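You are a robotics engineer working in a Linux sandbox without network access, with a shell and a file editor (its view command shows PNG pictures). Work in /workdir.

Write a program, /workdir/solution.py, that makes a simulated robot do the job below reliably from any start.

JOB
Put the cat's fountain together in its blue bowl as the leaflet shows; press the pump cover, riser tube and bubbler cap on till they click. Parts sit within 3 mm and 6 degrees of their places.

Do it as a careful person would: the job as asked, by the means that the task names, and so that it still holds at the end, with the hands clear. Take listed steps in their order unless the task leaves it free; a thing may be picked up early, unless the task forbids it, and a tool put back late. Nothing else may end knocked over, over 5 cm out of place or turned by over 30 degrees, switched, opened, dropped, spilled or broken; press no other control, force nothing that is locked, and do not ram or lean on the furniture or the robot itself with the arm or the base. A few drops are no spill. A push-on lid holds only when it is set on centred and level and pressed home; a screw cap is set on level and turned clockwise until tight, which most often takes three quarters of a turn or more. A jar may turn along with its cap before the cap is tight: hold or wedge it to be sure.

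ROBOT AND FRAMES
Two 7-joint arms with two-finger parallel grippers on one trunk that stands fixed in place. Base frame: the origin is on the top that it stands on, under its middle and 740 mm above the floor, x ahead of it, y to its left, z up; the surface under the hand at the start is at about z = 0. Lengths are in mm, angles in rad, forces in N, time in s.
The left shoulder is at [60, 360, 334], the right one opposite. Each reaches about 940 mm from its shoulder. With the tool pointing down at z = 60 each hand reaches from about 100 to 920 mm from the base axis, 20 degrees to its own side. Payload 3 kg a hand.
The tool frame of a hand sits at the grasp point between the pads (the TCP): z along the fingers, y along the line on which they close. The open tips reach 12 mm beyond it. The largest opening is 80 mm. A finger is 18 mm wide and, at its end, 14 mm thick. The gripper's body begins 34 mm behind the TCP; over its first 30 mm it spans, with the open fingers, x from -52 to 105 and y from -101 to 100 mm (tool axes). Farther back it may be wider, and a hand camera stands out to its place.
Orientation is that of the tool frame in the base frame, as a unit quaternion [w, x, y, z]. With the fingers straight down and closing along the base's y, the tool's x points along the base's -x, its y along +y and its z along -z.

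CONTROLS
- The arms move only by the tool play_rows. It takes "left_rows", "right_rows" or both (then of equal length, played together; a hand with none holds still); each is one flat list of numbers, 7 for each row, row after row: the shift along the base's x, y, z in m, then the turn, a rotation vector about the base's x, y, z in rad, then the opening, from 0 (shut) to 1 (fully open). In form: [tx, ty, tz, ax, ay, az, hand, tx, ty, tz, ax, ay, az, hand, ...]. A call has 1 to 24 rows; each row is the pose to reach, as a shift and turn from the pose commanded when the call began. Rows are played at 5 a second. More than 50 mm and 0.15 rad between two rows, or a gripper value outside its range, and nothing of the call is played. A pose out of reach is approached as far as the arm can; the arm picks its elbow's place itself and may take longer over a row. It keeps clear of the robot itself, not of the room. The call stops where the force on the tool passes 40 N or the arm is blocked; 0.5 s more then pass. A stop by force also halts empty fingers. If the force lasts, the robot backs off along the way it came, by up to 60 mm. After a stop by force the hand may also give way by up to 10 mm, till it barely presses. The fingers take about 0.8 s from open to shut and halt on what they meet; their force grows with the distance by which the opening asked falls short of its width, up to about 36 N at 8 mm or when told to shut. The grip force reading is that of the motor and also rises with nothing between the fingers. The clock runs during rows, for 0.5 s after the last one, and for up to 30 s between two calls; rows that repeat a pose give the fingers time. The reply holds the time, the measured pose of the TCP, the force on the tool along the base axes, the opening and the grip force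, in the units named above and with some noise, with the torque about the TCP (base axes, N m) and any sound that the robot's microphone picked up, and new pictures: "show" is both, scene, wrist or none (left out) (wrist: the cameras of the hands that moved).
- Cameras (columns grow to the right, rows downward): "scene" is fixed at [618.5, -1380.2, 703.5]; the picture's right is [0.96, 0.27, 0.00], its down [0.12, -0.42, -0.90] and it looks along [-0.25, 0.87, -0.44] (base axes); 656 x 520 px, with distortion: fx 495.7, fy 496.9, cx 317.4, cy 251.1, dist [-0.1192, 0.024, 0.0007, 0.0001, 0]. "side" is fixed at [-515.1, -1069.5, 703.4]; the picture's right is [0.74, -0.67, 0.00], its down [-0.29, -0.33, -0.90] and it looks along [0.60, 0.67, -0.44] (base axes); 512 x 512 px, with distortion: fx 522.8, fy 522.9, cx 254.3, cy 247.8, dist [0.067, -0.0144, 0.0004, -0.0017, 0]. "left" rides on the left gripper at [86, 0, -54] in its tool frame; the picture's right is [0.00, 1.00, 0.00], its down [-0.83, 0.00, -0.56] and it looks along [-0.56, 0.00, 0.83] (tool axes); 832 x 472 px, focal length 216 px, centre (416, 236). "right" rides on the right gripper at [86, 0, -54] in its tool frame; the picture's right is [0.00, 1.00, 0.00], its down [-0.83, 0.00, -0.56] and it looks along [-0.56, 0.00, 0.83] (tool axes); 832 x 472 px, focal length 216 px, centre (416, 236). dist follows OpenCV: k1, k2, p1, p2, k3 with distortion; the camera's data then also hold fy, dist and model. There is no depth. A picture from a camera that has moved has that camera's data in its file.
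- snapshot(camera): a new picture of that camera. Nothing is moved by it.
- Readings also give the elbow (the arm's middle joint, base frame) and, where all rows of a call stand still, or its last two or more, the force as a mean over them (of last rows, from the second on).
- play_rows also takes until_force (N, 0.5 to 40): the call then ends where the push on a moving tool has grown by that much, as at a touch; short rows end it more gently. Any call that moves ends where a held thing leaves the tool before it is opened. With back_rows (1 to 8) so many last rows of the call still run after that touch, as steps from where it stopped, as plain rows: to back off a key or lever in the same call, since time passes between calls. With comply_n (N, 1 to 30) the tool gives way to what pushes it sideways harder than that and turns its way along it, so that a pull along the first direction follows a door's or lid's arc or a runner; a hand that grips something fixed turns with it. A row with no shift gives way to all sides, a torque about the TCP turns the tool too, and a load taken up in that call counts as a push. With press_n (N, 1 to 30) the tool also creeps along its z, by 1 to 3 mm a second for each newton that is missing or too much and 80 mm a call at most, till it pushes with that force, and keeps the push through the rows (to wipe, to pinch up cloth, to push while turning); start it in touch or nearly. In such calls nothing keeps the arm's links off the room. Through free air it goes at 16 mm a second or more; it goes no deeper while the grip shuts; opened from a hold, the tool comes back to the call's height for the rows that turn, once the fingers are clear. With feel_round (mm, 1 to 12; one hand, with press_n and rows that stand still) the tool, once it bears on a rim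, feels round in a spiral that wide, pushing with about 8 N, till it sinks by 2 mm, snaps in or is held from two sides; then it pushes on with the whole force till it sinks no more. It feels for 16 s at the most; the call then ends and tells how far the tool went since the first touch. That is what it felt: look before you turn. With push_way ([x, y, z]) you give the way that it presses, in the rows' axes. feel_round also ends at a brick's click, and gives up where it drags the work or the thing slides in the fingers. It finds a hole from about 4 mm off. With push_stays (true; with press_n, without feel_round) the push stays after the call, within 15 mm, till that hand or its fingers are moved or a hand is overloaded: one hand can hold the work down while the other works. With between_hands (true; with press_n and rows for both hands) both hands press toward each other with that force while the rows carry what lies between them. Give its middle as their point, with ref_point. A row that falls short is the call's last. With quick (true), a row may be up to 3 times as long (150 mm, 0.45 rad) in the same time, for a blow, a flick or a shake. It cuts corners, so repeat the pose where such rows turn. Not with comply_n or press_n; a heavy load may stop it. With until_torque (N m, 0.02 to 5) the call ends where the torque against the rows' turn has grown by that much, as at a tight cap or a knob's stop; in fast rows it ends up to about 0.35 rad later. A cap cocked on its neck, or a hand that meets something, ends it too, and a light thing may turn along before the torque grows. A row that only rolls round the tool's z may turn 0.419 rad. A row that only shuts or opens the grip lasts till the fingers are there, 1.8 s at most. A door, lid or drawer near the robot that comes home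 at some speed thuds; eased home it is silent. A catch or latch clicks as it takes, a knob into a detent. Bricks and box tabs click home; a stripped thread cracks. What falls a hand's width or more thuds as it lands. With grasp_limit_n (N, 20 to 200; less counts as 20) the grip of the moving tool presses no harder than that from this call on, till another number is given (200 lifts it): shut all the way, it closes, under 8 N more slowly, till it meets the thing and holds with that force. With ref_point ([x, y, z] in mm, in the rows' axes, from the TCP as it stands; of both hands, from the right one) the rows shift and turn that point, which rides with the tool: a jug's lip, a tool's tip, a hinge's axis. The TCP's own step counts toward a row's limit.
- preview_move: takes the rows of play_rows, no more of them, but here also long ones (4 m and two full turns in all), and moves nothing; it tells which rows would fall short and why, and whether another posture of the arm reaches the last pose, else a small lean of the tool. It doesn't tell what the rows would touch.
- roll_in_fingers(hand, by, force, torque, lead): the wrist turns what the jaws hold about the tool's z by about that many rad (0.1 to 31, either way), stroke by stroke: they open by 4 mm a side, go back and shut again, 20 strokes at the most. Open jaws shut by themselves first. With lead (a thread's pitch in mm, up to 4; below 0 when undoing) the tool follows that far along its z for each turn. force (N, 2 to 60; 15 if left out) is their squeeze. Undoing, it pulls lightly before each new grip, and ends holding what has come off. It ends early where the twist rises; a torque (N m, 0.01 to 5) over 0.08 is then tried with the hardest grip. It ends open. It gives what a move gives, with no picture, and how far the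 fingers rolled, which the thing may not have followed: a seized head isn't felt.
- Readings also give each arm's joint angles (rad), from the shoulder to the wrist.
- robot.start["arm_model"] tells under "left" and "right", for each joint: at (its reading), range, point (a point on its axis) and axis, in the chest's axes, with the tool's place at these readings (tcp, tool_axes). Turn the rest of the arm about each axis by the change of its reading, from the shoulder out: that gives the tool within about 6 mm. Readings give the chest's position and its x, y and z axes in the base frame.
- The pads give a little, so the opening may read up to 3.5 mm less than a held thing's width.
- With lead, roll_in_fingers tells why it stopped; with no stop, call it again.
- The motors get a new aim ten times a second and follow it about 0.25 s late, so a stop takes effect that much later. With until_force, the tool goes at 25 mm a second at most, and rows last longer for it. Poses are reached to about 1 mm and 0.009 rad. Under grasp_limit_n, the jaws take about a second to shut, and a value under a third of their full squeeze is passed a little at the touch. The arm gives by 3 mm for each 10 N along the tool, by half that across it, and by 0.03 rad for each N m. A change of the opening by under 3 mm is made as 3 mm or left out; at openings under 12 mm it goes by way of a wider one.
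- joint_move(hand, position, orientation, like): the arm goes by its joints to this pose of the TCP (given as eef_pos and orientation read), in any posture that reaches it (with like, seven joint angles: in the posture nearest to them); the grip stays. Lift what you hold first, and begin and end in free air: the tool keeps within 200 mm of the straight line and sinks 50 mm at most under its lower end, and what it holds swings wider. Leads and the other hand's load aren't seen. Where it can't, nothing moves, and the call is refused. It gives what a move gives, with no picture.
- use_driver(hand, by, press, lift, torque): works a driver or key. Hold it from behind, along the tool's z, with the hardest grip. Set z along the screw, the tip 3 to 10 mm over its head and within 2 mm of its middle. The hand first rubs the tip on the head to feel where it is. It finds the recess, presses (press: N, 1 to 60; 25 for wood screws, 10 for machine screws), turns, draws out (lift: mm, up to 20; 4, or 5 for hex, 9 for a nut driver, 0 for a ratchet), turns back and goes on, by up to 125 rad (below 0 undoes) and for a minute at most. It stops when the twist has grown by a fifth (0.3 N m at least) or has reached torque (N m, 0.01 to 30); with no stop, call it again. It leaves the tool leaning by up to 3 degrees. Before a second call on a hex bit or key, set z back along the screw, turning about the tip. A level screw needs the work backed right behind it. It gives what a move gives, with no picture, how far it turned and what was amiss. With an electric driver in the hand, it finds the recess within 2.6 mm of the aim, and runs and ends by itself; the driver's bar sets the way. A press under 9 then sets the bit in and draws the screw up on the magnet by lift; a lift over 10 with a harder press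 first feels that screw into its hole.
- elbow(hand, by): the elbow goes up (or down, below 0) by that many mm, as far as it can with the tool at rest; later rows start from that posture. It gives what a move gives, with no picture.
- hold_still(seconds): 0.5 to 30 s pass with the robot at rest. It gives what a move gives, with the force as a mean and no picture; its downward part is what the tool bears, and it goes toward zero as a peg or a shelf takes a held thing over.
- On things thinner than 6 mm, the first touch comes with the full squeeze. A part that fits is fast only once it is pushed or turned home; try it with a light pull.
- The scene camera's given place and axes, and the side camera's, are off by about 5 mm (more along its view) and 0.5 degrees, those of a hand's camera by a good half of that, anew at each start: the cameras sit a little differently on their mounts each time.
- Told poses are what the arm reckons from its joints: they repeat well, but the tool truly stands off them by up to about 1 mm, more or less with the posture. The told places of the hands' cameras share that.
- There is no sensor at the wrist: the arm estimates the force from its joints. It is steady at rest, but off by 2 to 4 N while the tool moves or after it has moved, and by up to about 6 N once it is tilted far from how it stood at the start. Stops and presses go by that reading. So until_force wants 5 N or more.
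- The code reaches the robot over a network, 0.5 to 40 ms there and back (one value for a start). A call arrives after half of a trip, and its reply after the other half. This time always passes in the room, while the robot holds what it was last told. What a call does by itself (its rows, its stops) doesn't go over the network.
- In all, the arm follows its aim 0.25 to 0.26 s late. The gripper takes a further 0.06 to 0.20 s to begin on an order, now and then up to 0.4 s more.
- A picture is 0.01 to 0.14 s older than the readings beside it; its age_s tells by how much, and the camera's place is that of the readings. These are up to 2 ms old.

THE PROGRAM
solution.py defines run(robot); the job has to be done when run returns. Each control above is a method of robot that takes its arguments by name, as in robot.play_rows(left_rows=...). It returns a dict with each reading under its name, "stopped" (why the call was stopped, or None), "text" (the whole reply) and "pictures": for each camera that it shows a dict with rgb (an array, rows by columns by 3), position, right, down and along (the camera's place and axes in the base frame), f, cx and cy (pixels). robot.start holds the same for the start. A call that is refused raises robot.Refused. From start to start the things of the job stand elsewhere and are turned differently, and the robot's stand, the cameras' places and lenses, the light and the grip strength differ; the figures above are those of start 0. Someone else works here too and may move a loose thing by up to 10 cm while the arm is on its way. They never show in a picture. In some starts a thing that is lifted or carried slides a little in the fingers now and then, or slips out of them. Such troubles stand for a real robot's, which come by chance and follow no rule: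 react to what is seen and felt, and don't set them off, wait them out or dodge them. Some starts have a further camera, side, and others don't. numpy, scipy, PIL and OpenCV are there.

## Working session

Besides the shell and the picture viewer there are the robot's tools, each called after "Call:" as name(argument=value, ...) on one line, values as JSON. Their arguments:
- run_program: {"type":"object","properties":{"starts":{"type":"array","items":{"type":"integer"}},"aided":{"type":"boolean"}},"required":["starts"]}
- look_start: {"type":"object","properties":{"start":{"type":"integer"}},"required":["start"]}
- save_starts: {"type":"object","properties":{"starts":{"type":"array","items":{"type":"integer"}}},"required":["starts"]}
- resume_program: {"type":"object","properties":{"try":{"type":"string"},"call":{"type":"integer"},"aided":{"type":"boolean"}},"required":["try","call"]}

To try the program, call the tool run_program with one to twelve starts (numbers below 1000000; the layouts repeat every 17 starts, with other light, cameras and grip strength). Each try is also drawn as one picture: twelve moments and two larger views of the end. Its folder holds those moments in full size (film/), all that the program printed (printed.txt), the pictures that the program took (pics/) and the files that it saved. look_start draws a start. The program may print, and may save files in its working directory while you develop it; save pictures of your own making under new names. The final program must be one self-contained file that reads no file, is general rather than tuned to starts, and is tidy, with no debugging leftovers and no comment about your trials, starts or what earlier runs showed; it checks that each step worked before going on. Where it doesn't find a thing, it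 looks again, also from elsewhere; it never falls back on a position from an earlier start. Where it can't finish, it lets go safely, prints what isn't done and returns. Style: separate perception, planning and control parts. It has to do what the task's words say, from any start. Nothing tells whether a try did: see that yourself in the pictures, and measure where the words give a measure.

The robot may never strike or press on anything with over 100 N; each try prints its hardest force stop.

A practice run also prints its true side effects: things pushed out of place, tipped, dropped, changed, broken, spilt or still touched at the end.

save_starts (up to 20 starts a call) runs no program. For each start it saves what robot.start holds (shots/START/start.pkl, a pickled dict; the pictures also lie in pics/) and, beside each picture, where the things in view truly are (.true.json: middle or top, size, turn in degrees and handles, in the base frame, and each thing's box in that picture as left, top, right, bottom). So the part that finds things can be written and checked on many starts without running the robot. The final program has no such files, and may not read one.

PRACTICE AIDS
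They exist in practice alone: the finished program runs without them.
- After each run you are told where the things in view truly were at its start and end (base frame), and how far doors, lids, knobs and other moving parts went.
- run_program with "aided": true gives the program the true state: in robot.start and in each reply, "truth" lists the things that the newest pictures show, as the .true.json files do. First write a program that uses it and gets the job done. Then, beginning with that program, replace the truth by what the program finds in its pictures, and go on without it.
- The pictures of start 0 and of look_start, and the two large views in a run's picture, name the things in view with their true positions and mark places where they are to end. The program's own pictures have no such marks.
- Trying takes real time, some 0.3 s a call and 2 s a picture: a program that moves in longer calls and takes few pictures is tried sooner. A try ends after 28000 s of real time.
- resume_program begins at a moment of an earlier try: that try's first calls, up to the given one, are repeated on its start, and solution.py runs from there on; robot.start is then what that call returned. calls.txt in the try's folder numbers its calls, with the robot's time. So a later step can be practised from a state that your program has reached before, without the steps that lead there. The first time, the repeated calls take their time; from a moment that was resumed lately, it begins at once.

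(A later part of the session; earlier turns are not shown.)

```bash
cd /workdir && cat src/c1_view.py src/c2_fit.py
```

```text
# ======================================================================================
# Perception
# ======================================================================================

def sample(image, pixels):
    """Values of an image at an array of (column, row) places."""
    flat = pixels.reshape(-1, 2).astype(np.float32)
    padded = np.vstack([flat, np.zeros((-len(flat) % 1000, 2), np.float32)]).reshape(-1, 1000, 2)
    values = cv2.remap(image, padded, None, cv2.INTER_CUBIC, borderMode=cv2.BORDER_REPLICATE)
    return values.reshape(-1, image.shape[2])[:len(flat)].reshape(pixels.shape[:-1] + (-1,))


class View:
    """One picture of a hand camera, with the state of the hand that took it."""
    LAST_FREE_ROW = 412
    GRIPPER_BODY = np.s_[-30:-8, 250:-250]

    def __init__(self, picture, tool, opening, mount):
        axes = np.column_stack([picture["right"], picture["down"], picture["along"]])
        self.told = Pose(np.array(picture["position"], float), Rotation.from_matrix(axes).as_matrix())
        self.mount_at(mount)
        self.tool, self.opening = tool, opening
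        self.focal, self.centre = picture["f"], np.array([picture["cx"], picture["cy"]]) - 0.5
        self.rgb = picture["rgb"].astype(np.float32)
        self.light = self.rgb ** 2
        smooth = cv2.GaussianBlur(self.rgb, (0, 0), 0.7)
        across, down = cv2.Sobel(smooth, -1, 1, 0) / 8, cv2.Sobel(smooth, -1, 0, 1) / 8
        energy = (across ** 2 + down ** 2).sum(-1)
        doubled_angle = ((across + 1j * down) ** 2).sum(-1)
        self.edge_field = (doubled_angle / (energy + 0.6 * cv2.blur(energy, (5, 5)) + 6)).astype(np.complex64)

    def mount_at(self, mount):
        """Place the camera by its true pose in its told one."""
        self.camera = self.told.carrying(mount)

    @cached_property
    def tint(self):
        """For each pixel, its colour as the catalogue gives colours."""
        smooth = cv2.GaussianBlur(self.rgb, (0, 0), 0.8) + 8
        red, green, blue = np.log(smooth / np.median(smooth[self.GRIPPER_BODY], axis=(0, 1))).transpose(2, 0, 1)
        return np.dstack([red - green, blue - green, (red + green + blue) / 3])

    def likeness(self, colour, cast=0.0):
        """For each pixel, how near it comes to a colour, in light of up to some cast: from 0 to 1."""
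        middle, spread = np.float32(colour) + np.float32([(0, 0, 0), (cast, cast, 0)])
        return np.exp(-0.5 * (((self.tint - middle) / spread) ** 2).sum(-1))

    @cached_property
    def ground(self):
        """For each pixel, how much it looks like the table or the bowl."""
        return np.maximum(self.likeness(WOOD), self.likeness(BLUE))

    def novelty(self, earlier_views):
        """For each pixel, how much it differs from an earlier picture from the same place, if any: from 0 to 1."""
        earlier = next((view for view in earlier_views if np.linalg.norm(view.camera.at - self.camera.at) < 8), None)
        if not earlier:
            return np.zeros(self.rgb.shape[:2])
        pixels = np.dstack(np.indices(self.rgb.shape[:2])[::-1])
        rays = np.dstack([(pixels - self.centre) / self.focal, np.ones(pixels.shape[:2])])
        change = self.tint - sample(earlier.tint, earlier.project(self.camera.to_outer(rays * self.camera.at[2])))
        change -= np.median(change, axis=(0, 1))
        return minimum_filter(1 - np.exp(-((change / np.float32((0.15, 0.15, 0.2))) ** 2).sum(-1)), 3)

    def read(self, image, pixels):
        """The values of an image of the picture's size at the nearest pixels."""
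        columns = np.clip(pixels[..., 0] + 0.5, 0, image.shape[1] - 1).astype(int)
        rows = np.clip(pixels[..., 1] + 0.5, 0, image.shape[0] - 1).astype(int)
        return image[rows, columns]

    def mean_round(self, image, places, offsets):
        """For each place, the mean of an image at some points round it."""
        return self.read(image, self.project(places[..., None, :] + offsets)).mean(-1)

    def pixels(self, points_in_camera):
        return points_in_camera[..., :2] / np.maximum(points_in_camera[..., 2:], 1) * self.focal + self.centre

    def project(self, points):
        return self.pixels(self.camera.to_inner(points))

    def in_frame(self, pixels):
        return ((pixels > 3) & (pixels < (self.rgb.shape[1] - 4, self.LAST_FREE_ROW))).all(-1)

    def in_sight(self, points, solids=()):
        """Which points are in the picture, hidden neither by the fingers nor by any (shape, pose)."""
        seen = self.in_frame(self.project(points))
        ranges = np.linalg.norm(points - self.camera.at, axis=1)
        rays = (points - self.camera.at) / ranges[:, None]
        eye, slopes = self.tool.to_inner(self.camera.at), rays @ self.tool.axes + 1e-9
        for low, high in FINGER_BOXES:
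            box = np.array([low, high]) + (0, self.opening / 2, 0) + [[-1.5], [1.5]]
            for corners in (box, box * (1, -1, 1)):
                crossings = (corners[:, None] - eye) / slopes
                seen &= crossings.min(0).max(1) > np.minimum(crossings.max(0).min(1), ranges)
        for shape, pose in solids:
            size = np.hypot(shape.radius, shape.height / 2)
            middle = pose.to_outer(shape.height / 2 * UP) - self.camera.at
            near = seen & (np.linalg.norm(np.cross(rays, middle), axis=1) < size)
            steps = np.minimum((rays[near] @ middle)[:, None] + np.arange(-size, size, 1.0), ranges[near, None] - 0.3)
            along = np.float32(rays[near] @ pose.axes)[:, None] * np.maximum(steps, 0, dtype=np.float32)[..., None]
            seen[near] = ~shape.contains(np.float32(pose.to_inner(self.camera.at)) + along).any(1)
        return seen

    def edges_of(self, shape, pose, others=(), spacing=3.0):
        """The visible edge points of a shape, some pixels apart, and their tangents; in its frame."""
        eye = pose.to_inner(self.camera.at)
        points, tangents = shape.edges(eye, spacing * np.linalg.norm(eye) / self.focal)
        solids = [(shape, pose)] + [(other.kind.shape.body, other.pose) for other in others]
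        seen = self.in_sight(pose.to_outer(points), solids)
        return points[seen], tangents[seen]

    def normals(self, points, tangents):
        """The pixels of edge points, and the direction across the edge there."""
        pixels = self.project(points)
        along = unit(self.project(points + 0.1 * tangents) - pixels)
        return pixels, along[:, ::-1] * (1, -1)

    def edge_match(self, pixels, normals):
        """How well the picture has edges at these pixels, across these normals: from -1 to 1."""
        return (self.read(self.edge_field, pixels) * (normals @ (1, -1j)) ** 2).real

    def nearest_edges(self, pixels, normals, reach):
        """How far along each normal the likeliest edge lies, and how distinct it is (0 to 1)."""
        offsets = np.arange(-reach - 1, reach + 1.01, 0.25)
        line = pixels[:, None] + normals[:, None] * offsets[:, None]
        light = sum(sample(self.light, line + k * normals[:, None, ::-1] * (1, -1)) for k in (-1, 0, 1)) / 3
        level = np.sqrt(np.maximum(light, 1)).mean(axis=1, keepdims=True)
        contrast = np.linalg.norm((light[:, 4:] - light[:, :-4]) / (2 * level + 10), axis=-1)
        before, peak, after = contrast[:, :-2], contrast[:, 1:-1], contrast[:, 2:]
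        offsets = offsets[3:-3]
        merit = peak * ((peak > before) & (peak >= after)) * np.exp(-(offsets / reach) ** 2)
        best = np.arange(len(pixels)), merit.argmax(1)
        nudge = (after - before)[best] / np.maximum(2 * (2 * peak - before - after)[best], 1e-6)
        distinct = peak[best] ** 2 / (peak[best] ** 2 + 50) * (merit[best] > 0)
        return offsets[best[1]] + 0.25 * np.clip(nudge, -1, 1), distinct


def nudged(pose, change):
    """A pose after a shift (mm) and a turn (hundredths of a rad) in its own axes."""
    return pose.carrying(Pose(change[:3], Rotation.from_rotvec(change[3:] / 100).as_matrix()))


def best_shift(views, shape, pose, spans, others):
    """The pose, shifted along the base's axes to where the shape's edges match best, and that match."""
    nearest = min(np.linalg.norm(pose.at - view.camera.at) / view.focal for view in views)
    volume = np.prod([2 * span for span in spans if span])
    step = max(1.2 * nearest, (volume / 6000) ** (1 / np.count_nonzero(spans)))
    ticks = [step * np.arange(-int(span / step), int(span / step) + 1) for span in spans]
    shifts = np.stack(np.meshgrid(*ticks), -1).reshape(-1, 3)
    total, count = np.zeros(len(shifts)), 20
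    for view in views:
        points, tangents = view.edges_of(shape, pose, others, spacing=4.0)
        every = len(points) // 250 + 1
        points, tangents = pose.to_outer(points[::every]), tangents[::every] @ pose.axes.T
        moved = np.float32(view.camera.to_inner(points)) + np.float32(shifts @ view.camera.axes)[:, None]
        total += view.edge_match(view.pixels(moved), view.normals(points, tangents)[1]).sum(axis=1)
        count += len(points)
    return pose.shifted(shifts[total.argmax()]), total.max() / count


def best_turn(views, shape, pose):
    """The pose, turned about its own axis to where the shape's features match best."""
    turns = turn_about(2, np.arange(0, shape.period, 0.6 / shape.radius))
    total = np.zeros(len(turns))
    for view in views:
        points, tangents = shape.edges(pose.to_inner(view.camera.at), 2.0 + shape.radius / 50)
        for k, turn in enumerate(turns):
            turned = pose.to_outer(points @ turn.T)
            pixels, normals = view.normals(turned, tangents @ (pose.axes @ turn).T)
            total[k] += view.edge_match(pixels, normals)[view.in_sight(turned)].sum()
    return Pose(pose.at, pose.axes @ turns[total.argmax()])


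def settle(views, shape, place, spread, others=(), reaches=(3.0, 2.0, 1.5)):
    """Fit numbers so that the edges of a shape lie on those in the pictures.

    place(numbers, view) gives the poses of the camera and of the shape.  The numbers start at
    zero, with the given spread.  Returns them, and the share of edge points that fit.
    """
    numbers, stiffness = np.zeros(len(spread)), np.diag(np.maximum(spread, 1e-3) ** -2.0)
    for reach in reaches:
        found = []
        for view in views:
            view.camera, pose = place(numbers, view)
            points, tangents = view.edges_of(shape, pose, others, spacing=2.0)
            if len(points) < 12:
                continue
            pixels, normals = view.normals(pose.to_outer(points), tangents @ pose.axes.T)
            tries = [place(numbers + step, view) for step in 0.01 * np.eye(len(spread))]
            moved = np.array([view.pixels(camera.to_inner(pose.to_outer(points))) for camera, pose in tries])
            found.append((((moved - pixels) * normals).sum(-1).T / 0.01, *view.nearest_edges(pixels, normals, reach)))
        if not found:
            return numbers, 0.0
        slopes, offsets, weights = map(np.concatenate, zip(*found))
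        change = np.zeros(len(spread))
        for _ in range(6):
            trust = weights / (1 + (4 * (slopes @ change - offsets) / reach) ** 2)
            change = np.linalg.solve(slopes.T @ (slopes * trust[:, None]) + stiffness,
                                     slopes.T @ (trust * offsets) - stiffness @ numbers)
        numbers = numbers + change
    return numbers, float((weights * (np.abs(slopes @ change - offsets) < 0.7)).sum() / (len(weights) + 4))


def sight(views, guess, spans, spread, others=(), any_turn=False):
    """Search for a thing round its guessed pose, then fit it closely.

    spans is how far to search along the base's axes; spread is the trust in the outcome
    of that search: three shifts and two tilts, along and about those axes.
    """
    shape, pose = guess.kind.shape, guess.pose
    if any(spans):
        pose, _ = best_shift(views, shape.body if any_turn else shape, pose, spans, others)
    if any_turn and shape.period:
        pose, _ = best_shift(views, shape, best_turn(views, shape, pose), (2, 2, 0), others)

    def placed(numbers):
        spin = numbers[5] * pose.axes[:, 2]
        return pose.moved(numbers[:3], (np.r_[numbers[3:5], 0] + spin) / 100)

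    numbers, support = settle(views, shape, lambda numbers, view: (view.camera, placed(numbers)),
                              np.r_[spread, 10 if shape.period else 0], others)
    return Thing(guess.kind, placed(numbers), support)


def calibrate(views, bowl):
    """The camera's true pose in its told one, and the bowl, from several views of the empty bowl."""
    loosely = [sight([view], bowl, (12, 12, 9), (3, 3, 3, 2, 2)).pose for view in views]
    marks = np.array([(0, 0, 6), (0, 0, 60)])
    spread = np.array([3, 3, 4, 0.6, 0.6, 0.6, 10, 10])

    def place(numbers, view):
        return nudged(view.told, numbers[:6]), bowl.pose.shifted(np.r_[numbers[6:], 0])

    def misfit(numbers):
        gaps = [camera.to_inner(pose.to_outer(marks)) - view.camera.to_inner(seen.to_outer(marks))
                for view, seen in zip(views, loosely) for camera, pose in [place(numbers, view)]]
        return np.r_[np.ravel(gaps) / 0.4, numbers / spread]

    rough = least_squares(misfit, np.zeros(8), loss="soft_l1").x
    fine, support = settle(views, BOWL.shape, lambda numbers, view: place(rough + numbers, view), spread / 5)
    return nudged(Pose(np.zeros(3)), (rough + fine)[:6]), Thing(BOWL, place(rough + fine, views[0])[1], support)


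STANDING = (2, 2, 0.2, 0, 0)
LEVEL = (2, 2, 1, 0, 0)
ADRIFT = (2, 2, 2, 3, 3)
TUMBLED = (2, 2, 2, 10, 10)
GLIMPSED, SEEN = 0.29, 0.42


def borne_out(thing):
    """Whether a fit is good enough to believe; the black motor shows its edges only faintly."""
    return thing.support > (0.34 if thing.kind is MOTOR else SEEN)


def measurable(view, thing, others):
    """Whether enough of a thing should show in a picture to measure it."""
    return len(view.edges_of(thing.kind.shape, thing.pose, others, spacing=2.0)[0]) > (130 if thing.kind.wide else 70)


def track(view, guess, others, spans=(7, 7, 9), spread=ADRIFT, any_turn=False):
    """Fit a thing where it was last seen, unless it fits clearly better somewhere near."""
    near, far = (sight([view], guess, reach, spread, others, any_turn) for reach in ((0, 0, 0), spans))
    return far if far.support > near.support + 0.06 else near


def shown(view, image, points, things):
    """The mean of an image at those points that no thing hides, or 0."""
    seen = view.in_sight(points, [(thing.kind.shape.body, thing.pose) for thing in things])
    return view.read(image, view.project(points[seen])).sum() / max(seen.sum(), 1)


def has_its_colour(view, thing, others):
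    part, corners = thing.kind, thing.kind.shape.body.corners
    points = np.vstack([circle(radius, z) for radius, z in (corners + np.roll(corners, 2, axis=0)) / 2])
    likeness = np.max([view.likeness(colour, cast=0.06) for colour in (part.colour, part.face) if colour], axis=0)
    return shown(view, np.sqrt(likeness), thing.pose.to_outer(points), others) > 0.3


def outline_match(view, thing, others):
    """How well the outline of a thing covers just what stands out from the ground near it: from 0 to 1."""
    eye, disc = view.camera.at, np.vstack([circle(k / 11, 0, 5 * k) for k in range(1, 12)])
    facing = Rotation.align_vectors(thing.middle - eye, UP)[0]
    points = eye + 1.4 * (thing.middle - eye + facing.apply(disc) * (1.5 * thing.kind.size + 4))
    small = [(other.kind.shape.body, other.pose) for other in others if not other.kind.wide]
    points = points[view.in_sight(points, small)]
    inside, pixels = ~view.in_sight(points, [(thing.kind.shape, thing.pose)]), view.project(points)
    if inside.all():
        return 0.0
    tints = view.read(view.tint, pixels)
    usual = np.exp(-0.5 * (((tints - np.median(tints[~inside], axis=0)) / (0.09, 0.09, 0.5)) ** 2).sum(-1))
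    stands_out = np.clip(1.5 - 3 * np.maximum(usual, view.read(view.ground, pixels)), 0, 1)
    return stands_out[inside].sum() / (np.maximum(stands_out, inside).sum() + 1)


def oddness(thing, others):
    """How unlike a rest a pose is, sunk in other things or afloat with nothing near: from 0 to 1."""
    near = [other for other in others if apart(other.middle, thing.middle) < other.kind.shape.radius + thing.kind.size]
    if not near:
        return np.clip((abs(thing.spot[2]) - 2) / 10, 0, 0.3)
    points = thing.pose.to_outer(thing.kind.core)
    return np.any([other.kind.shape.body.contains(other.pose.to_inner(points)) for other in near], axis=0).mean()


def merit(views, thing, others):
    """How well the pictures bear out a pose.  The tops of the parts have more edges to miss than their undersides."""
    outline = np.mean([outline_match(view, thing, others) for view in views])
    return thing.support + 0.6 * outline + 0.1 * (not thing.fallen) - oddness(thing, others)


def polished(views, fit, others):
    """A fit after small turns about its middle, as far as they help."""
    half = fit.kind.shape.height / 2 * UP
    for angle in (0.13, 0.13, 0.06):
        turns = Rotation.from_rotvec(circle(angle, 0, 4)).as_matrix()
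        tries = [replace(fit, pose=fit.pose.carrying(Pose(half - turn @ half, turn))) for turn in turns]
        fit = max(fit, *(sight(views, guess, (2, 2, 2), TUMBLED, others) for guess in tries),
                  key=lambda found: found.support)
    return fit


def best_fit(views, part, guesses, spans, others):
    """The best fit near any of some guessed poses that has the part's colour: (merit, thing)."""
    def best_first(things):
        return sorted(things, key=lambda thing: -merit(views, thing, others))

    rough = [Thing(part, *best_shift(views, part.shape.body, pose, spans, others)) for pose in guesses]
    rough.sort(key=lambda guess: -guess.support)
    fits = [sight(views, guess, (3, 3, 5), TUMBLED, others, any_turn=True)
            for guess in rough[:5] + best_first(rough[5:40])[:6]]
    fits = [fit for fit in fits if fit.support > GLIMPSED and any(has_its_colour(view, fit, others) for view in views)]
    fits = best_first(polished(views, fit, others) for fit in best_first(fits)[:4])
    return (merit(views, fits[0], others), fits[0]) if fits else (0.0, None)


def middle_by_colour(views, part, place):
    """The point near a place, at any height, at which the pictures show a patch of a part's colour and size."""
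    points = place * (1, 1, 0) + np.mgrid[-40:41:4, -40:41:4, 8:130:4].reshape(3, -1).T
    scores = np.zeros(len(points))
    for view in views:
        image = np.sqrt(view.likeness(part.colour)) * (1 - view.ground)
        facing = Rotation.align_vectors(place - view.camera.at, UP)[0]
        for share, weight in ((0.4, 1), (0.8, 1), (1.35, -1)):
            scores += weight * view.mean_round(image, points, facing.apply(circle(share * part.size, 0)))
    return points[scores.argmax()]


def likeliest_rest(views, guess, others):
    """A part that rests near a guess, on a level face or else perched on something; or None."""
    part, span = guess.kind, 12 + min(guess.kind.size, 40) / 2

    def slants(tilts, spacing):
        return [(heading, tilt) for tilt in tilts
                for heading in np.linspace(0, 2 * np.pi, int(2 * np.pi * np.sin(tilt) / spacing) + 1, endpoint=False)]

    level = [part.resting(guess.spot, *slant) for slant in slants(np.radians(part.rests), 4.5 / part.size)]
    score, best = best_fit(views, part, [guess.pose, *level], (span, span, 0), others)
    crowded = any(apart(other.middle, guess.spot) < other.kind.shape.radius + 2 * part.size for other in others)
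    if score < 1.0 and crowded and len(views) > 1:
        middle, step = middle_by_colour(views, part, guess.spot), 7 / part.size
        tilts = np.arange(0, max(np.radians(part.rests[-1]), 0.45), step)
        perched = [part.centred(middle, *slant) for slant in slants(tilts, step)]
        other_score, other = best_fit(views, part, perched, (span / 2,) * 3, others)
        if other_score > max(score + 0.1, 0.85):
            score, best = other_score, other
    return best if best and (score > 1.0 or best.support - oddness(best, others) > 0.52) else None
```

```bash
cd /workdir && cat src/f_job.py
```

```text
# ======================================================================================
# The job
# ======================================================================================

class Job:
    """Ties perception, planning and control together."""
    ATTEMPTS = 9
    PARKING = Pose(np.array([400.0, 300.0, 250.0]), tool_axes(0.0))
    FOLDED = np.array([0, 0, 0, 2.8, 2.7, -0.3, 0])
    LOOKOUTS = [(100, -300), (260, -360), (260, -60), (260, 240), (100, 280)]
    MORE_LOOKOUTS = [(20, 400), (380, 120), (200, 60), (380, -200), (170, -170), (20, -420)]
    NUDGES = [(0, 0), (0, 0), (1.3, 0), (-1.3, 0), (0, 1.3), (0, -1.3), (2.6, 0), (-2.6, 0)]

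    def __init__(self, robot):
        readings = dict(robot.start)
        self.idle_arm, self.arm = Arm(robot, "left", readings), Arm(robot, "right", readings)
        self.planner, self.table = Planner(self.arm.kinematics), Table()
        self.handling = Handling(self.planner, self.table, self.idle_arm.balls)
        self.mount = Pose(np.zeros(3))
        self.survey = self.held = self.grip = self.origin = self.bowl_home = self.clicked = None
        self.at_bowl, self.first_views, self.clutter = self.FOLDED, [], self.table.unexplained

    @property
    def to_do(self):
        return STEPS[max(len(self.table.fitted) - 1, 0):]

    def run(self):
        with suppress(Trouble):
            self.persist(self.prepare, lambda: None)
            while self.to_do:
                self.persist(self.install, self.recover)
                self.planner.foot_margin = 0.0
                self.persist(self.return_bowl, self.recover)
        undone = [f"fit the {part.name}" for part in self.to_do] + ["slide the bowl back"] * (self.bowl_home is not None)
        print("Not done: " + ", ".join(undone) if undone else "The fountain is assembled.")
        self.withdraw()

    def persist(self, step, remedy):
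        for attempt in range(self.ATTEMPTS):
            try:
                if attempt:
                    remedy()
                return step()
            except Trouble as trouble:
                print(f"{(self.to_do or [BOWL])[0].name}: {trouble}")
        raise Trouble

    # ---- getting about ----

    def travel(self, joints, around, arm=None, level=False):
        arm = arm or self.arm
        planner = self.planner if arm is self.arm else Planner(arm.kinematics)
        if joints is None:
            raise Trouble("no posture of the arm suits")
        for attempt in range(10):
            way = planner.route(arm.joints, joints, around, level and attempt < 5)
            try:
                for posture in way or ():
                    arm.move_joints(posture)
            except Blocked as blocked:
                planner.note_refusal(blocked.joints)
                if np.abs(blocked.joints - joints).max() < 0.15:
                    break
                continue
            if way:
                return
        raise Trouble("the arm finds no way")

    def rise(self, height):
        self.arm.follow([self.arm.pose.shifted(max(height - self.arm.pose.at[2], 10) * UP)], until_force=15)

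    def carry(self, station):
        around = replace(self.handling.around(self.held.kind.width, held=self.held), travel_gap=NARROW_GAP)
        level = abs(self.arm.pose.axes[2] @ station.frame.carrying(self.grip).axes[2]) > 0.95
        self.travel(station.joints, around, level=level)
        self.check_grip()

    def park_idle_arm(self):
        around = replace(self.handling.aloft(), other_arm=self.arm.balls)
        choice = Planner(self.idle_arm.kinematics).posture_for([self.PARKING], around, self.idle_arm.joints)
        self.travel(choice and choice[1], around, self.idle_arm)
        self.handling.other_arm = self.idle_arm.balls

    def withdraw(self):
        try:
            self.free_hand()
            self.travel(self.lookout(self.LOOKOUTS[1]), self.handling.aloft())
        except Trouble as trouble:
            print("Could not withdraw:", trouble)

    # ---- looking ----

    def look(self):
        return View(self.arm.snapshot(), self.arm.pose, self.arm.width, self.mount)

    def look_from(self, joints):
        if self.arm.pose.at[2] < 75:
            self.rise(90)
        self.travel(joints, self.handling.aloft())
        return self.look()

    def lookout(self, place):
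        """A posture that has the camera straight above a place, which is given from the arm's foot."""
        headings = np.arctan2(place[1], place[0]) / 2 + np.radians([0, 20, -20, 40, -40])
        target = np.r_[self.arm.kinematics.shoulder[:2] + place, 0]
        return self.handling.posture(self.handling.aimed_at(target, 280, headings, [-34]), self.arm.joints)

    def look_round(self, lookouts, earlier=()):
        postures = (self.lookout(place) for place in lookouts)
        views = [*earlier, *(self.look_from(joints) for joints in postures if joints is not None)]
        self.survey = Survey(views, self.arm.kinematics.shoulder, self.table.leaflet_x if self.first_views else None)
        self.table.leaflet_x = self.survey.leaflet_x

    def examine(self, guess):
        """Look, from two sides if possible, how a part rests near a guess; None if it is not there."""
        views = []
        while len(views) < 2 and (joints := self.handling.viewpoint(guess, self.arm.joints, views)) is not None:
            views.append(self.look_from(joints))
        seen = likeliest_rest(views, guess, self.table.things()) if views else None
        return seen.stood_at(0.0) if seen and seen.tilt < 0.12 and abs(seen.pose.at[2]) < 3 else seen

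    def search(self, part):
        """Look closely wherever a part may have fallen."""
        known = self.table.things()
        places = [thing.pose.at for thing in self.survey.find([part], known)]
        places += self.survey.traces(part, known, self.first_views, self.clutter)[:4]
        if part is self.to_do[0]:
            places.insert(2, self.table.seat_of(part).at)
        for place in places:
            seen = self.examine(Thing(part, upright(place)))
            if seen and not any(seen.overlaps(other) for other in self.table.loose if not other.kind.wide):
                self.table.loose.insert(0, seen)
                return

    def take_stock(self, unsure=None):
        """Find the loose things; where some are missing, look closely, and from elsewhere too."""
        wanted = [STAND, *self.to_do]
        for lookouts in ((), self.MORE_LOOKOUTS):
            self.look_round(lookouts, self.survey.views)
            self.table.loose = self.survey.inventory(wanted, self.table.loose, self.table.fitted, unsure)
            for part in lacking(self.to_do, self.table.loose):
                self.search(part)
            if not lacking(wanted, self.table.loose):
                break
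        self.table.unexplained = self.survey.unexplained(self.table.things())

    def prepare(self):
        """Make room, find the bowl, calibrate the camera on it, and find the parts."""
        self.park_idle_arm()
        self.look_round(self.LOOKOUTS)
        if not (bowl := self.survey.find_bowl()):
            self.look_round(self.MORE_LOOKOUTS, self.survey.views)
            bowl = self.survey.find_bowl()
        if not bowl:
            raise Trouble("the bowl is not to be seen")
        place, views = bowl.pose.at, []
        inward = self.arm.kinematics.shoulder - place
        for turn, back in ((0, 0), (1.4, 0), (-1.4, 0), (0, 60)):
            pose = upright(place, np.arctan2(inward[1], inward[0]) + turn).carrying(
                Pose(np.array([-back, 0, 96]), tool_axes(0.0)))
            views.append(self.look_from(self.handling.posture([pose], self.arm.joints if views else self.FOLDED)))
        mount, bowl = calibrate(views, bowl)
        if bowl.support < SEEN:
            raise Trouble("the bowl is not where it was seen")
        self.mount, self.table.fitted, self.at_bowl = mount, [bowl], self.arm.joints
        for view in self.survey.views:
            view.mount_at(mount)
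        self.take_stock()
        self.first_views, self.clutter = self.survey.views, self.table.unexplained

    def confirm(self, thing, view):
        """Measure a loose thing from nearby; it stands flat, or else a little askew."""
        for spans, spread in (((7, 7, 0), STANDING), ((7, 7, 5), ADRIFT)):
            seen = track(view, thing, self.table.things(thing), spans, spread, any_turn=True)
            if borne_out(seen):
                self.table.update(thing, seen)
                return seen
        self.table.loose.remove(thing)
        raise Trouble("it is not where it was seen")

    def watch_bowl(self, view, hiding, span=6):
        """Measure the bowl, if enough of it shows; gives the height at which the table seems to be."""
        bowl = self.table.find(BOWL)
        others = self.table.things(bowl) + hiding
        if not measurable(view, bowl, others):
            return 0 * UP
        seen = track(view, bowl, others, (span, span, 0), LEVEL)
        if seen.support < GLIMPSED:
            raise Trouble("the bowl is not where it was seen")
        self.table.move_bowl(seen.pose.at)
        return seen.pose.at[2] * UP

    def watch_held(self, view):
        """Measure how the held part sits in the fingers; gives it in the base frame."""
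        part = self.held.kind
        shape = Squashed(part.shape, view.opening + 1.2) if part.soft else part.shape
        guess = Thing(replace(part, shape=shape), view.tool.carrying(self.held.pose))
        seen = track(view, guess, self.table.things(), (9, 9, 13))
        pose = seen.pose if seen.support > SEEN else guess.pose
        self.held = Thing(part, view.tool.inverse().carrying(pose))
        return Thing(part, pose)

    def aim(self):
        """Look at the held part, the bowl and the part's guide; gives the seat."""
        self.check_grip()
        part, view = self.held.kind, self.look()
        hiding = [self.watch_held(view)]
        lift = self.watch_bowl(view, hiding)
        guide = self.table.find(part.guide)
        others = self.table.things(guide) + hiding
        if part.guide not in (BOWL, HOLDER) and measurable(view, guide, others):
            seen = sight([view], guide.shifted(lift), (0, 0, 0), STANDING, others)
            if seen.support > 0.5:
                self.table.update(guide, seen.shifted((guide.pose.at - seen.pose.at) * UP))
        return self.table.seat_of(part).shifted(lift)

    # ---- handling ----

    def holds(self):
        return self.held and self.arm.grips() and -9 < self.arm.width - self.held.kind.width < 7

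    def check_grip(self):
        if not self.holds():
            raise Trouble("it slipped out of the fingers")

    def foot(self):
        return self.arm.pose.to_outer(self.held.pose.at)

    def tool_for(self, axes, foot, top=UP):
        """The pose of the tool, near the given axes, that has the part's foot at a place and its top up, or as given."""
        axes = Rotation.align_vectors(top, axes @ self.held.pose.axes[:, 2])[0].as_matrix() @ axes
        return Pose(foot - axes @ self.held.pose.at, axes)

    def approach(self, station, opening):
        self.arm.set_opening(opening)
        self.travel(station.joints, self.handling.around(opening))

    def come_down(self, corners):
        """Lead the open fingers from the first pose to the last, or back again if they are stopped."""
        reply = self.arm.follow(corners[1:], 8.0, until_force=10)
        if np.linalg.norm(self.arm.pose.at - corners[-1].at) > 2.5:
            if "out of reach" in reply["text"]:
                self.planner.note_refusal(self.arm.joints)
            self.arm.follow([corner for corner in corners[::-1] if corner.at[2] > self.arm.pose.at[2]] or corners[:1])
            raise Trouble("something is in the fingers' way")

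    def cradle(self, thing, frame, grip):
        """Grip a soft part lightly; if it stands firm and that grip is unsteady, try with the wrist turned a little."""
        turns = () if thing.askew else 2 * (0.2, -0.2, 0.1, -0.1, 0.3, -0.3)
        frames = (frame.carrying(upright(0 * UP, turn)) for turn in turns)
        others = (other for other in frames if self.handling.is_clear(thing, other, grip))
        while not self.arm.grasp_softly(thing.kind.width - 6.5) and (other := next(others, None)):
            self.arm.set_opening(thing.kind.opening)
            self.arm.follow([other.carrying(grip)], until_force=10)

    def take(self, thing, station, grip):
        """Come down on a part, grip it and lift it, unless it has clicked on."""
        part, tool = thing.kind, station.frame.carrying(grip)
        corners = [tool.shifted(step) for step in station.way]
        self.come_down([*corners, tool])
        if part.soft:
            self.cradle(thing, station.frame, grip)
        else:
            self.arm.grasp()
        spin = upright((0, 0, 0), yaw_of(station.frame.inverse().carrying(thing.pose)) if part.shape.period else 0)
        self.held, self.grip, self.origin = Thing(part, grip.inverse().carrying(spin)), grip, station
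        if not self.holds():
            self.let_go(part.opening, corners[::-1])
            raise Trouble("the fingers missed it")
        self.table.loose.remove(thing)
        if part is not self.clicked:
            self.arm.follow(corners[::-1], 10.0)
        self.check_grip()

    def let_go(self, opening, corners):
        """Open and draw back; gives the part as it was left."""
        left = replace(self.held, pose=self.arm.pose.carrying(self.held.pose))
        self.held = None
        self.arm.set_opening(opening)
        self.arm.follow(corners, 10.0)
        return left

    def set_down(self, station):
        """Put the held part down outside its seat."""
        part, frame = self.held.kind, station.frame
        self.carry(station)
        self.watch_held(self.look())
        tool = self.tool_for(frame.carrying(self.grip).axes, frame.at, frame.axes[:, 2])
        self.arm.follow([tool.shifted(10 * UP)], until_force=10)
        self.arm.follow([tool.shifted(-0.8 * UP)], 2.0, until_force=6)
        self.check_grip()
        left = self.let_go(part.opening, [tool.shifted(station.way[0])])
        self.table.loose.insert(0, left if left.fallen else left.stood_at(Thing(part, frame).spot[2]))

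    def view_of(self, thing, earlier=()):
        """A close picture of a thing, from wherever the camera has a free view of it."""
        return self.look_from(self.handling.viewpoint(thing, self.arm.joints, earlier))

    def slide_bowl(self, shift):
        """Draw the bowl along the table with the shut fingers."""
        if not (station := self.handling.sliding(shift, self.arm.joints)):
            raise Trouble("there is no way to slide the bowl")
        expected = self.table.find(BOWL).pose.at
        self.approach(station, 0)
        self.watch_bowl(self.look(), [])
        place = self.table.find(BOWL).pose.at
        tool = station.frame.shifted(place - expected).carrying(IN_BOWL)
        self.come_down([tool.shifted(step) for step in station.way])
        self.arm.follow([tool], 4.0, until_force=30)
        self.table.move_bowl(place + shift + self.arm.pose.at - tool.at)
        self.arm.follow([self.arm.pose.shifted(z * UP - 5 * unit(shift)) for z in (0, 30)])
        self.watch_bowl(self.look(), [], span=14)

    def return_bowl(self):
        """Slide the bowl back if it was slid aside, as soon as the way is free."""
        for _ in range(3):
            if self.bowl_home is None:
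                return
            shift = self.bowl_home - self.table.find(BOWL).pose.at
            if np.linalg.norm(shift) < 10:
                self.bowl_home = None
            elif self.handling.sliding(shift, self.arm.joints):
                self.slide_bowl(shift)

    def stage(self, thing):
        """Bring a part nearer to standing in a handy place, or else slide the bowl out of the way for that."""
        if thing.fallen:
            self.table.loose.remove(thing)
            if not (thing := self.examine(thing)):
                raise Trouble("it is not where it was seen")
            self.table.loose.insert(0, thing)
        else:
            thing = self.confirm(thing, self.view_of(thing))
        self.watch_bowl(self.view_of(self.table.find(BOWL)), [])
        if transfer := self.handling.staging(thing, self.arm.joints):
            self.approach(transfer.take, thing.kind.opening)
            self.take(thing, transfer.take, transfer.grip)
            self.set_down(transfer.put)
        elif (shift := self.handling.making_room(thing, self.arm.joints)) is not None:
            if self.bowl_home is None:
                self.bowl_home = self.table.find(BOWL).pose.at
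            self.slide_bowl(shift)
        else:
            raise Trouble("there is no way to grip it")

    def fetch(self, part):
        """Take a part as it must be held; gives the station at its seat."""
        for _ in range(9):
            thing = next((thing for thing in self.table.loose if thing.kind is part), None)
            if not thing:
                raise Trouble("it is not to be seen")
            if not (transfer := thing.stands_well and self.handling.fitting(thing, self.at_bowl)):
                self.stage(thing)
                continue
            self.approach(transfer.take, part.opening)
            seen = self.confirm(thing, self.look())
            shift = (seen.pose.at - thing.pose.at) * (1, 1, 0)
            station = replace(transfer.take, frame=transfer.take.frame.shifted(shift))
            if seen.stands_well and self.handling.is_clear(seen, station.frame, transfer.grip):
                self.take(seen, station, transfer.grip)
                return transfer.put
        raise Trouble("there is no room to grip it")

    def insert(self, station):
        """Lower the held part into its seat, with small changes of aim if it is blocked, and press it home."""
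        part, axes = self.held.kind, station.frame.carrying(self.grip).axes
        seat, clicks = self.aim(), self.arm.clicks
        entry = (part.entry - part.seat) * UP
        steps = [*station.way, entry + 8 * UP] if len(station.way) > 1 else [entry + 8 * UP]
        self.arm.follow([self.tool_for(axes, seat.at + step) for step in steps], 10.0, until_force=10)
        for nudge in self.NUDGES:
            seat = self.aim().shifted(station.frame.axes[:, :2] @ nudge)
            if not self.handling.palm_is_clear(self.tool_for(axes, seat.at)):
                raise Trouble("it has shifted too far in the fingers")
            self.arm.follow([self.tool_for(axes, seat.at + entry + 3 * UP)])
            spacing = max(1.5, (entry[2] + 5) / 22)
            self.arm.follow([self.tool_for(axes, seat.at - 1.5 * UP)], spacing, until_force=15)
            down = self.holds() and self.foot()[2] < seat.at[2] + 2.5
            if down and part.clicks:
                self.arm.press_till_click(clicks)
            if part.clicks and self.arm.clicks > clicks:
                self.clicked = part
            if part is self.clicked or (down and not part.clicks):
                return
            self.check_grip()
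            self.arm.follow([self.tool_for(axes, self.foot() * (1, 1, 0) + (part.entry + 8) * UP)], 6.0)
        raise Trouble("it does not go into its seat")

    def straighten(self):
        """Lead a part that has clicked on, and with it the stack below, to the middle of the bowl."""
        seat = self.table.seat_of(self.held.kind, BOWL)
        self.arm.follow([self.tool_for(self.arm.pose.axes, seat.at)], 1.0, until_force=10)

    def check_seated(self, left):
        """Look, from two sides if need be, whether a part that was let go sits in its place."""
        part = left.kind
        guide, tolerance = (BOWL, 2.3) if part.clicks else (part.guide, 2.7)
        for look in (self.look, lambda: self.view_of(left)):
            view = look()
            seen = track(view, left, self.table.things())
            off = seen.pose.at - self.watch_bowl(view, [seen]) - self.table.seat_of(part, guide).at
            if borne_out(seen) and np.linalg.norm(off) < tolerance and seen.tilt < np.radians(4.5):
                self.table.fitted.append(seen.stood_at(part.seat))
                return
        self.table.loose.insert(0, seen)
        raise Trouble("it does not sit in its place")

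    def install(self):
        part = self.to_do[0]
        station = self.fetch(part)
        if part is self.clicked:
            self.straighten()
        else:
            self.carry(station)
            self.at_bowl = self.arm.joints
            self.insert(station)
        self.check_seated(self.let_go(part.width + 8, [self.arm.pose.shifted(station.way[-1])]))

    # ---- after a mishap ----

    def free_hand(self):
        """Rise, and put back what the hand still holds."""
        if self.holds():
            self.rise(max(110, (self.arm.pose.at + self.handling.above(self.held.kind, self.foot()))[2]))
            self.set_down(self.origin)
        self.rise(110)
        self.held = None
        self.arm.set_opening(FULL_OPENING)

    def recover(self):
        self.free_hand()
        self.look_round(self.LOOKOUTS)
        bowl, *contents = self.table.fitted
        seen = self.survey.check(bowl, contents)
        if seen.support < SEEN:
            seen = max(seen, self.survey.check(bowl, contents, 110.0), key=lambda fit: fit.support)
            self.table.move_bowl(seen.pose.at)
        self.take_stock(next((part for part in self.to_do[:1] if not part.wide), None))


def run(robot):
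    Job(robot).run()
```

```bash
cd /workdir && ls runs/050_start444 | head -60; cat dev/core.py; cat dev/rec.py; cat dev/main.py; head -40 runs/050_start444/log.txt | cut -c1-220
```

```text
calls.txt
film
film.png
log.txt
pics
printed.txt
s004_look_from_motor.pkl
s004_look_from_motor.png
s006_look_from_motor.pkl
s006_look_from_motor.png
s008_look_from_motor.pkl
s008_look_from_motor.png
s010_look_from_motor.pkl
s010_look_from_motor.png
s012_look_from_motor.pkl
s012_look_from_motor.png
s016_look_from_motor.pkl
s016_look_from_motor.png
s018_look_from_motor.pkl
s018_look_from_motor.png
s020_look_from_motor.pkl
s020_look_from_motor.png
s022_look_from_motor.pkl
s022_look_from_motor.png
s025_stage_motor.pkl
s025_stage_motor.png
s030_stage_motor.pkl
s030_stage_motor.png
s038_set_down_motor.pkl
s038_set_down_motor.png
s049_fetch_motor.pkl
s049_fetch_motor.png
s056_aim_motor.pkl
s056_aim_motor.png
s058_aim_motor.pkl
s058_aim_motor.png
s063_check_seated_motor.pkl
s063_check_seated_motor.png
s071_stage_impeller.pkl
s071_stage_impeller.png
s076_stage_impeller.pkl
s076_stage_impeller.png
s086_set_down_impeller.pkl
s086_set_down_impeller.png
s094_fetch_impeller.pkl
s094_fetch_impeller.png
s100_aim_impeller.pkl
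s100_aim_impeller.png
s102_aim_impeller.pkl
s102_aim_impeller.png
s107_check_seated_impeller.pkl
s107_check_seated_impeller.png
s118_fetch_cover.pkl
s118_fetch_cover.png
s124_aim_cover.pkl
s124_aim_cover.png
s126_aim_cover.pkl
s126_aim_cover.png
s133_check_seated_cover.pkl
s133_check_seated_cover.png
import glob,pickle,time,sys
sys.path.insert(0,"/workdir")
for _f in sorted(glob.glob('/workdir/src/*.py')): exec(compile(open(_f).read(),_f,'exec'))
np.set_printoptions(precision=2,suppress=True,linewidth=170)
def mountp(m): return Pose(np.array(m[:3],float),Rotation.from_rotvec(np.array(m[3:6])/100).as_matrix())
def m6(p): return np.r_[p.at,100*Rotation.from_matrix(p.axes).as_rotvec()]
def view(f,mount=None):
    f=f[:-4];d=pickle.load(open(f+'.pkl','rb'));c=d['cam'];c['rgb']=cv2.imread(f+'.png')[:,:,::-1].copy();h=d.get('hand','right')
    v=View(c,Pose(np.array(d[h+'_eef_pos']),Rotation.from_quat(np.roll(d[h+'_orientation'],-1)).as_matrix()),d[h+'_grip_width'],mount or d.get('mount') and mountp(d['mount']) or Pose(np.zeros(3)));v.d=d;v.name=f;return v
def zoom(v,target,span,draws=(),n=380,gam=1):
    a=np.asarray(target,float)-v.camera.at;D=np.linalg.norm(a);a/=D
    r=unit(np.cross(a,[0,0,1.]));cam=Pose(v.camera.at,np.c_[r,np.cross(a,r),a]);f=n*D/span
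    x,y=np.meshgrid(np.arange(n)-n/2+.5,np.arange(n)-n/2+.5)
    im=sample(v.rgb,v.project(cam.to_outer(np.stack([x,y,0*x+f],-1))));im=(255*(np.clip(im,0,255)/255.)**gam).astype(np.uint8)
    for k,t in enumerate(draws):
        P=cam.to_inner(t.pose.to_outer(v.edges_of(t.kind.shape,t.pose,[d for d in draws if d is not t],spacing=span/50*v.focal/D)[0]))
        for u in P[:,:2]/P[:,2:]*f+n/2-.5: cv2.circle(im,tuple(np.int32(np.round(u))),1,[(255,0,0),(0,255,0),(255,255,0),(0,255,255),(255,0,255)][k%5],-1)
    return im
def put(ims,k,out='/workdir/pics/a.png'):
    ims=[np.uint8(np.clip(i,0,255)) for i in ims]
    while len(ims)%k: ims.append(np.zeros_like(ims[0]))
    cv2.imwrite(out,np.vstack([np.hstack(ims[i:i+k]) for i in range(0,len(ims),k)])[:,:,::-1])
def tilt(p): return np.degrees(np.arccos(np.clip(p.axes[2,2],-1,1)))
KN={p.name:p for p in [BOWL,STAND]+STEPS}


# ---- development only: recorder ----
import pickle, time
np.set_printoptions(precision=2, suppress=True, linewidth=170)
class Recorder:
    def __init__(s, robot):
        s._r = robot; s.start = robot.start; s.Refused = robot.Refused; s.n = 0; s.state = {}; s.truth = {}; s.tag = ''; s.log = []; s.extra = {}
        s._upd(robot.start)
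    def _upd(s, r):
        s.state.update({k: v for k, v in r.items() if k.startswith(('left_', 'right_', 'time'))})
        for t in r.get('truth', []):
            if 'size' in t:
                n = t['name']
                if n == 'charcoal cartridge':
                    ks = [m for m in ('c1', 'c2') if m in s.truth]
                    d = [np.linalg.norm(np.subtract(s.truth[m]['centre'], t['centre'])) for m in ks]
                    n = 'c%d' % (len(ks) + 1) if len(ks) < 2 and min(d + [99]) > 20 else ks[int(np.argmin(d))]
                s.truth[n] = t
    def __getattr__(s, name):
        f = getattr(s._r, name)
        def call(**kw):
            s.n += 1
            try: r = f(**kw)
            except s.Refused as e:
                s.log.append((s.n, name, 'REFUSED %s' % e, np.round(kw.get('like', 0), 2))); s._flush(); raise
            s._upd(r)
            if name == 'snapshot':
                pic = r['pictures'][kw['camera']]
                nm = 's%03d_%s' % (s.n, s.tag or kw['camera'])
                cv2.imwrite(nm + '.png', pic['rgb'][:, :, ::-1])
                pickle.dump({**s.state, 'truth': r.get('truth'), 'cam': {k: v for k, v in pic.items() if k != 'rgb'}, 'hand': kw['camera'], **s.extra}, open(nm + '.pkl', 'wb'))
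                s.log.append((s.n, name, nm))
            else:
                h = kw.get('hand') or ('left' if 'left_rows' in kw else 'right')
                extra = [l for l in r['text'].split('\n') if not l.startswith(('left_', 'right_', 'chest', 'time', 'truth', 'right joints allow', 'head pan', 'stopped in', 'stops so', 'left joints allow'))]
                opts = {k: v for k, v in kw.items() if k not in ('left_rows', 'right_rows', 'hand', 'position', 'orientation', 'like')}
                st = s.state
                s.log.append((s.n, name, h[0], 't', st['time'], st[h + '_eef_pos'], 'q', np.round(st[h + '_joint angles'], 2).tolist(), 'F', st[h + '_force'], 'w', st[h + '_grip_width'], st[h + '_gripper_force'], opts or '', (r['stopped'] or '')[:90], extra or ''))
            s._flush()
            return r
        return call
    def _flush(s):
        with open('log.txt', 'a') as f:
            for l in s.log: print(*l, file=f)
        s.log = []

    def note(s, *a):
        s.log.append(('   #',) + a); s._flush()
def m6(p): return np.r_[p.at, 100 * Rotation.from_matrix(p.axes).as_rotvec()]
def tiltof(p): return np.degrees(p.axes[:2, 2])

# ---- development only: logging of the job ----
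import functools, traceback, sys
def tshort(t):
    if t is None: return None
    if isinstance(t, Thing): return '%s %s tilt%.1f s%.2f' % (t.kind.name.split()[-1][:5], np.round(t.pose.at, 1), np.degrees(t.tilt), t.support)
    if isinstance(t, Pose): return str(np.round(t.at, 1))
    if isinstance(t, Transfer): return 'lean %.0f h %.0f %.0f roll %.0f put %s q %s %s' % (np.degrees(np.arctan2(t.grip.axes[0, 2], -t.grip.axes[2, 2])), np.degrees(yaw_of(t.take.frame)), np.degrees(yaw_of(t.put.frame)), np.degrees(np.arccos(t.take.frame.axes[2, 2].clip(-1, 1))), np.round(t.put.frame.at), t.take.joints, t.put.joints)
    if isinstance(t, (list, tuple)): return '; '.join(str(tshort(u)) for u in t)
    return str(t)[:60]
REC = [None]; JOB = [None]
def logged(owner, name, show=None, tag=False):
    f = getattr(owner, name) if owner else globals()[name]
    @functools.wraps(f)
    def g(*a, **k):
        r = REC[0]
        if tag: r.tag = name + '_' + (JOB[0].to_do[0].name.split()[-1] if JOB[0].to_do else '')
        t0 = time.time(); out = f(*a, **k)
        if show: r.note(name, show(out, *a), *(['%.0fs' % (time.time() - t0)] if time.time() - t0 > 3 else []))
        return out
    setattr(owner, name, g) if owner else globals().__setitem__(name, g)
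def tr(kind):
    T = REC[0].truth; ns = ['c1', 'c2'] if kind is CARTRIDGE else ['fountain bowl'] if kind is BOWL else [kind.name]
    return ' '.join('T%s z%s t%s' % (T[n]['centre'][:2], T[n]['foot_top_z'][0], T[n].get('tilt')) for n in ns if n in T)
_look = Job.look
def look(s):
    r = REC[0]; r.extra = dict(mount=m6(s.mount).tolist(), held=s.held and (s.held.kind.name, m6(s.held.pose).tolist()),
        things=[(t.kind.name, m6(t.pose).tolist()) for t in s.table.things()])
    r.tag = sys._getframe(1 + 2 * (sys._getframe(1).f_code.co_name == 'look_from' and sys._getframe(2).f_code.co_name == 'view_of')).f_code.co_name + '_' + (s.to_do[0].name.split()[-1] if s.to_do else '')
    return _look(s)
Job.look = look
_sight = sight; LAST = []
def sight(*a, **k):
    out = _sight(*a, **k); LAST.append(out); del LAST[:-5]; return out
logged(None, 'calibrate', lambda o, *a: '%s %s' % (m6(o[0]), tshort(o[1])))
logged(Survey, 'inventory', lambda o, *a: tshort(o))
logged(Handling, 'fitting', lambda o, s, t, *a: '===== %s %s' % (tshort(t), tshort(o)))
logged(Handling, 'staging', lambda o, *a: tshort(o))
logged(Handling, 'making_room', lambda o, *a: o)
logged(Job, 'slide_bowl', lambda o, s, *a: tshort(LAST[-2:]) + tr(BOWL))
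logged(Planner, 'route', lambda o, s, a, b, ar, lv=False: '%s %s' % (o and len(o), lv))
logged(Job, 'examine', lambda o, s, g: '%s -> %s %s | %s %s' % (g.spot.round(), tshort(o), o and o.middle.round(), tr(g.kind), g.kind.name.split()[-1]))
logged(Job, 'confirm', lambda o, *a: tshort(o) + ' ' + tr(o.kind))
logged(Job, 'watch_held', lambda o, s, v: '%s in grip %s %s s%.2f %.2f' % (o.kind.name.split()[-1][:5], s.grip.carrying(s.held.pose).at, tiltof(s.grip.carrying(s.held.pose)), LAST[-2].support, LAST[-1].support))
logged(Job, 'aim', lambda o, s: tshort(o) + ' | ' + tshort([l for l in LAST[-3:] if l.kind.name != s.held.kind.name]))
logged(Job, 'check_seated', lambda o, s, l: tshort([x for x in LAST if x.kind is l.kind]) + ' ' + tr(l.kind))
_T = Trouble.__init__
def _init(s, *a):
    _T(s, *a); REC[0] and REC[0].note('!!!!! TROUBLE', *a, '| last:', tshort(LAST[-2:]))
Trouble.__init__ = _init
_install = Job.install
def install(s):
    save(s, 'pre'); _install(s)
    if len(s.table.fitted) > UPTO: raise StopIteration
def save(s, tag):
    pickle.dump(dict(mount=m6(s.mount), fitted=[(t.kind.name, m6(t.pose)) for t in s.table.fitted], loose=[(t.kind.name, m6(t.pose)) for t in s.table.loose], leaflet_x=s.table.leaflet_x, at_bowl=s.at_bowl), open('state_%d_%d.pkl' % (len(s.table.fitted) - 1, REC[0].n), 'wb'))
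Job.install = install
UPTO = 99
def run(robot):
    REC[0] = Recorder(robot); JOB[0] = j = Job(REC[0]); t0 = time.time()
    try: j.run()
    except StopIteration: pass
    except Exception: print(traceback.format_exc()[-900:])
    print('real %.0f s, robot %.0f s' % (time.time() - t0, REC[0].state['time']))
   # route 1 False
1 joint_move l t 1.8 [525.3, 154.1, 300.1] q [0.44, -0.08, -0.0, 2.26, -0.11, 0.96, 0.52] F [0.5, -3.0, 0.8] w 80.1 0.0   
2 joint_move l t 3.5 [399.9, 299.7, 250.1] q [0.41, -0.53, -0.25, 2.81, -0.17, 0.86, 0.3] F [1.0, -0.4, 2.3] w 80.1 0.0   
   # route 1 False
3 joint_move r t 5.9 [193.4, -683.9, 187.2] q [-1.41, -0.03, 0.35, 2.49, -0.24, 1.24, -0.29] F [0.1, 0.6, 0.9] w 80.1 0.2   
4 snapshot s004_look_from_motor
   # route 1 False
5 joint_move r t 7.2 [360.4, -711.1, 188.0] q [-1.17, 0.19, 0.48, 2.24, -0.58, 1.2, -0.56] F [-2.3, 0.2, 0.2] w 80.1 0.1   
6 snapshot s006_look_from_motor
   # route 1 False
7 joint_move r t 8.9 [361.1, -424.5, 187.5] q [-0.85, -0.15, 0.67, 2.58, 0.04, 1.26, -0.12] F [-0.7, 1.0, -0.1] w 80.1 0.0   
8 snapshot s008_look_from_motor
   # route 1 False
9 joint_move r t 10.8 [361.0, -118.6, 187.4] q [-0.23, 0.07, 0.78, 2.39, 0.26, 1.23, 0.39] F [-2.0, -0.2, -1.4] w 80.1 0.1   
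10 snapshot s010_look_from_motor
   # route 1 False
11 joint_move r t 12.8 [184.7, -47.0, 187.5] q [0.09, -0.08, 1.05, 2.49, 0.16, 1.28, 0.07] F [-1.3, -0.5, -0.6] w 80.1 0.1   
12 snapshot s012_look_from_motor
   # route 2 False
13 joint_move r t 16.1 [291.7, -25.7, 191.8] q [-0.03, -0.13, 0.82, 2.58, 0.79, 0.97, 0.23] F [0.7, 1.0, 0.7] w 80.1 0.0   
14 joint_move r t 18.2 [482.7, -203.0, 149.6] q [-0.19, 0.04, 0.58, 2.62, 1.72, 0.31, 0.41] F [2.2, -0.3, -0.6] w 80.1 0.0   
15 joint_move r t 20.2 [314.9, -394.1, 95.7] q [-0.9, 0.22, 0.9, 2.65, 2.67, -0.39, 0.56] F [0.0, -1.5, 0.0] w 80.1 0.2   
16 snapshot s016_look_from_motor
   # route 1 False
17 joint_move r t 22.9 [315.5, -393.1, 95.7] q [-0.92, 0.23, 0.94, 2.66, 2.64, -0.39, -0.8] F [-1.1, -0.3, -0.6] w 80.1 0.0   
18 snapshot s018_look_from_motor
   # route 1 False
19 joint_move r t 27.4 [315.4, -393.8, 95.8] q [-0.82, 0.21, 0.8, 2.64, 2.74, -0.38, 1.87] F [-0.6, -0.9, 0.2] w 80.1 0.1   
20 snapshot s020_look_from_motor
   # route 1 False
21 joint_move r t 30.2 [374.8, -401.3, 95.5] q [-0.64, 0.33, 0.62, 2.44, 2.72, -0.47, 0.47] F [-0.3, 0.1, -0.3] w 80.1 0.1   
22 snapshot s022_look_from_motor
   # calibrate [ 0.68  0.44  0.06  0.07 -0.33  0.41] bowl [ 317.9 -393.5    0. ] tilt0.0 s0.68
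   # inventory holde [ 374.3 -611.2    0. ] tilt0.0 s0.83; disc [ 396.  -162.9    0. ] tilt0.0 s0.78; cup [ 254.5 -111.5    0. ] tilt0.0 s0.85; tube [ 230.9 -708.6    0. ] tilt0.0 s0.83; cap [ 184.  -712.7    0. ] tilt0.
   # fitting ===== motor [ 181.4 -271.     0. ] tilt0.0 s0.70 None
   # route 2 False
23 joint_move r t 41.5 [286.2, -223.4, 173.9] q [-0.12, -0.16, 1.05, 2.71, 2.7, -0.51, -3.09] F [-0.8, -0.5, -1.1] w 80.1 0.1   
24 joint_move r t 42.9 [183.9, -259.8, 98.2] q [0.26, 0.16, 0.72, 2.82, 2.73, -0.47, -3.08] F [-0.7, 0.4, 0.4] w 80.1 0.1   
25 snapshot s025_stage_motor
   # confirm motor [ 181.9 -270.3   -0.1] tilt0.0 s0.65 
```

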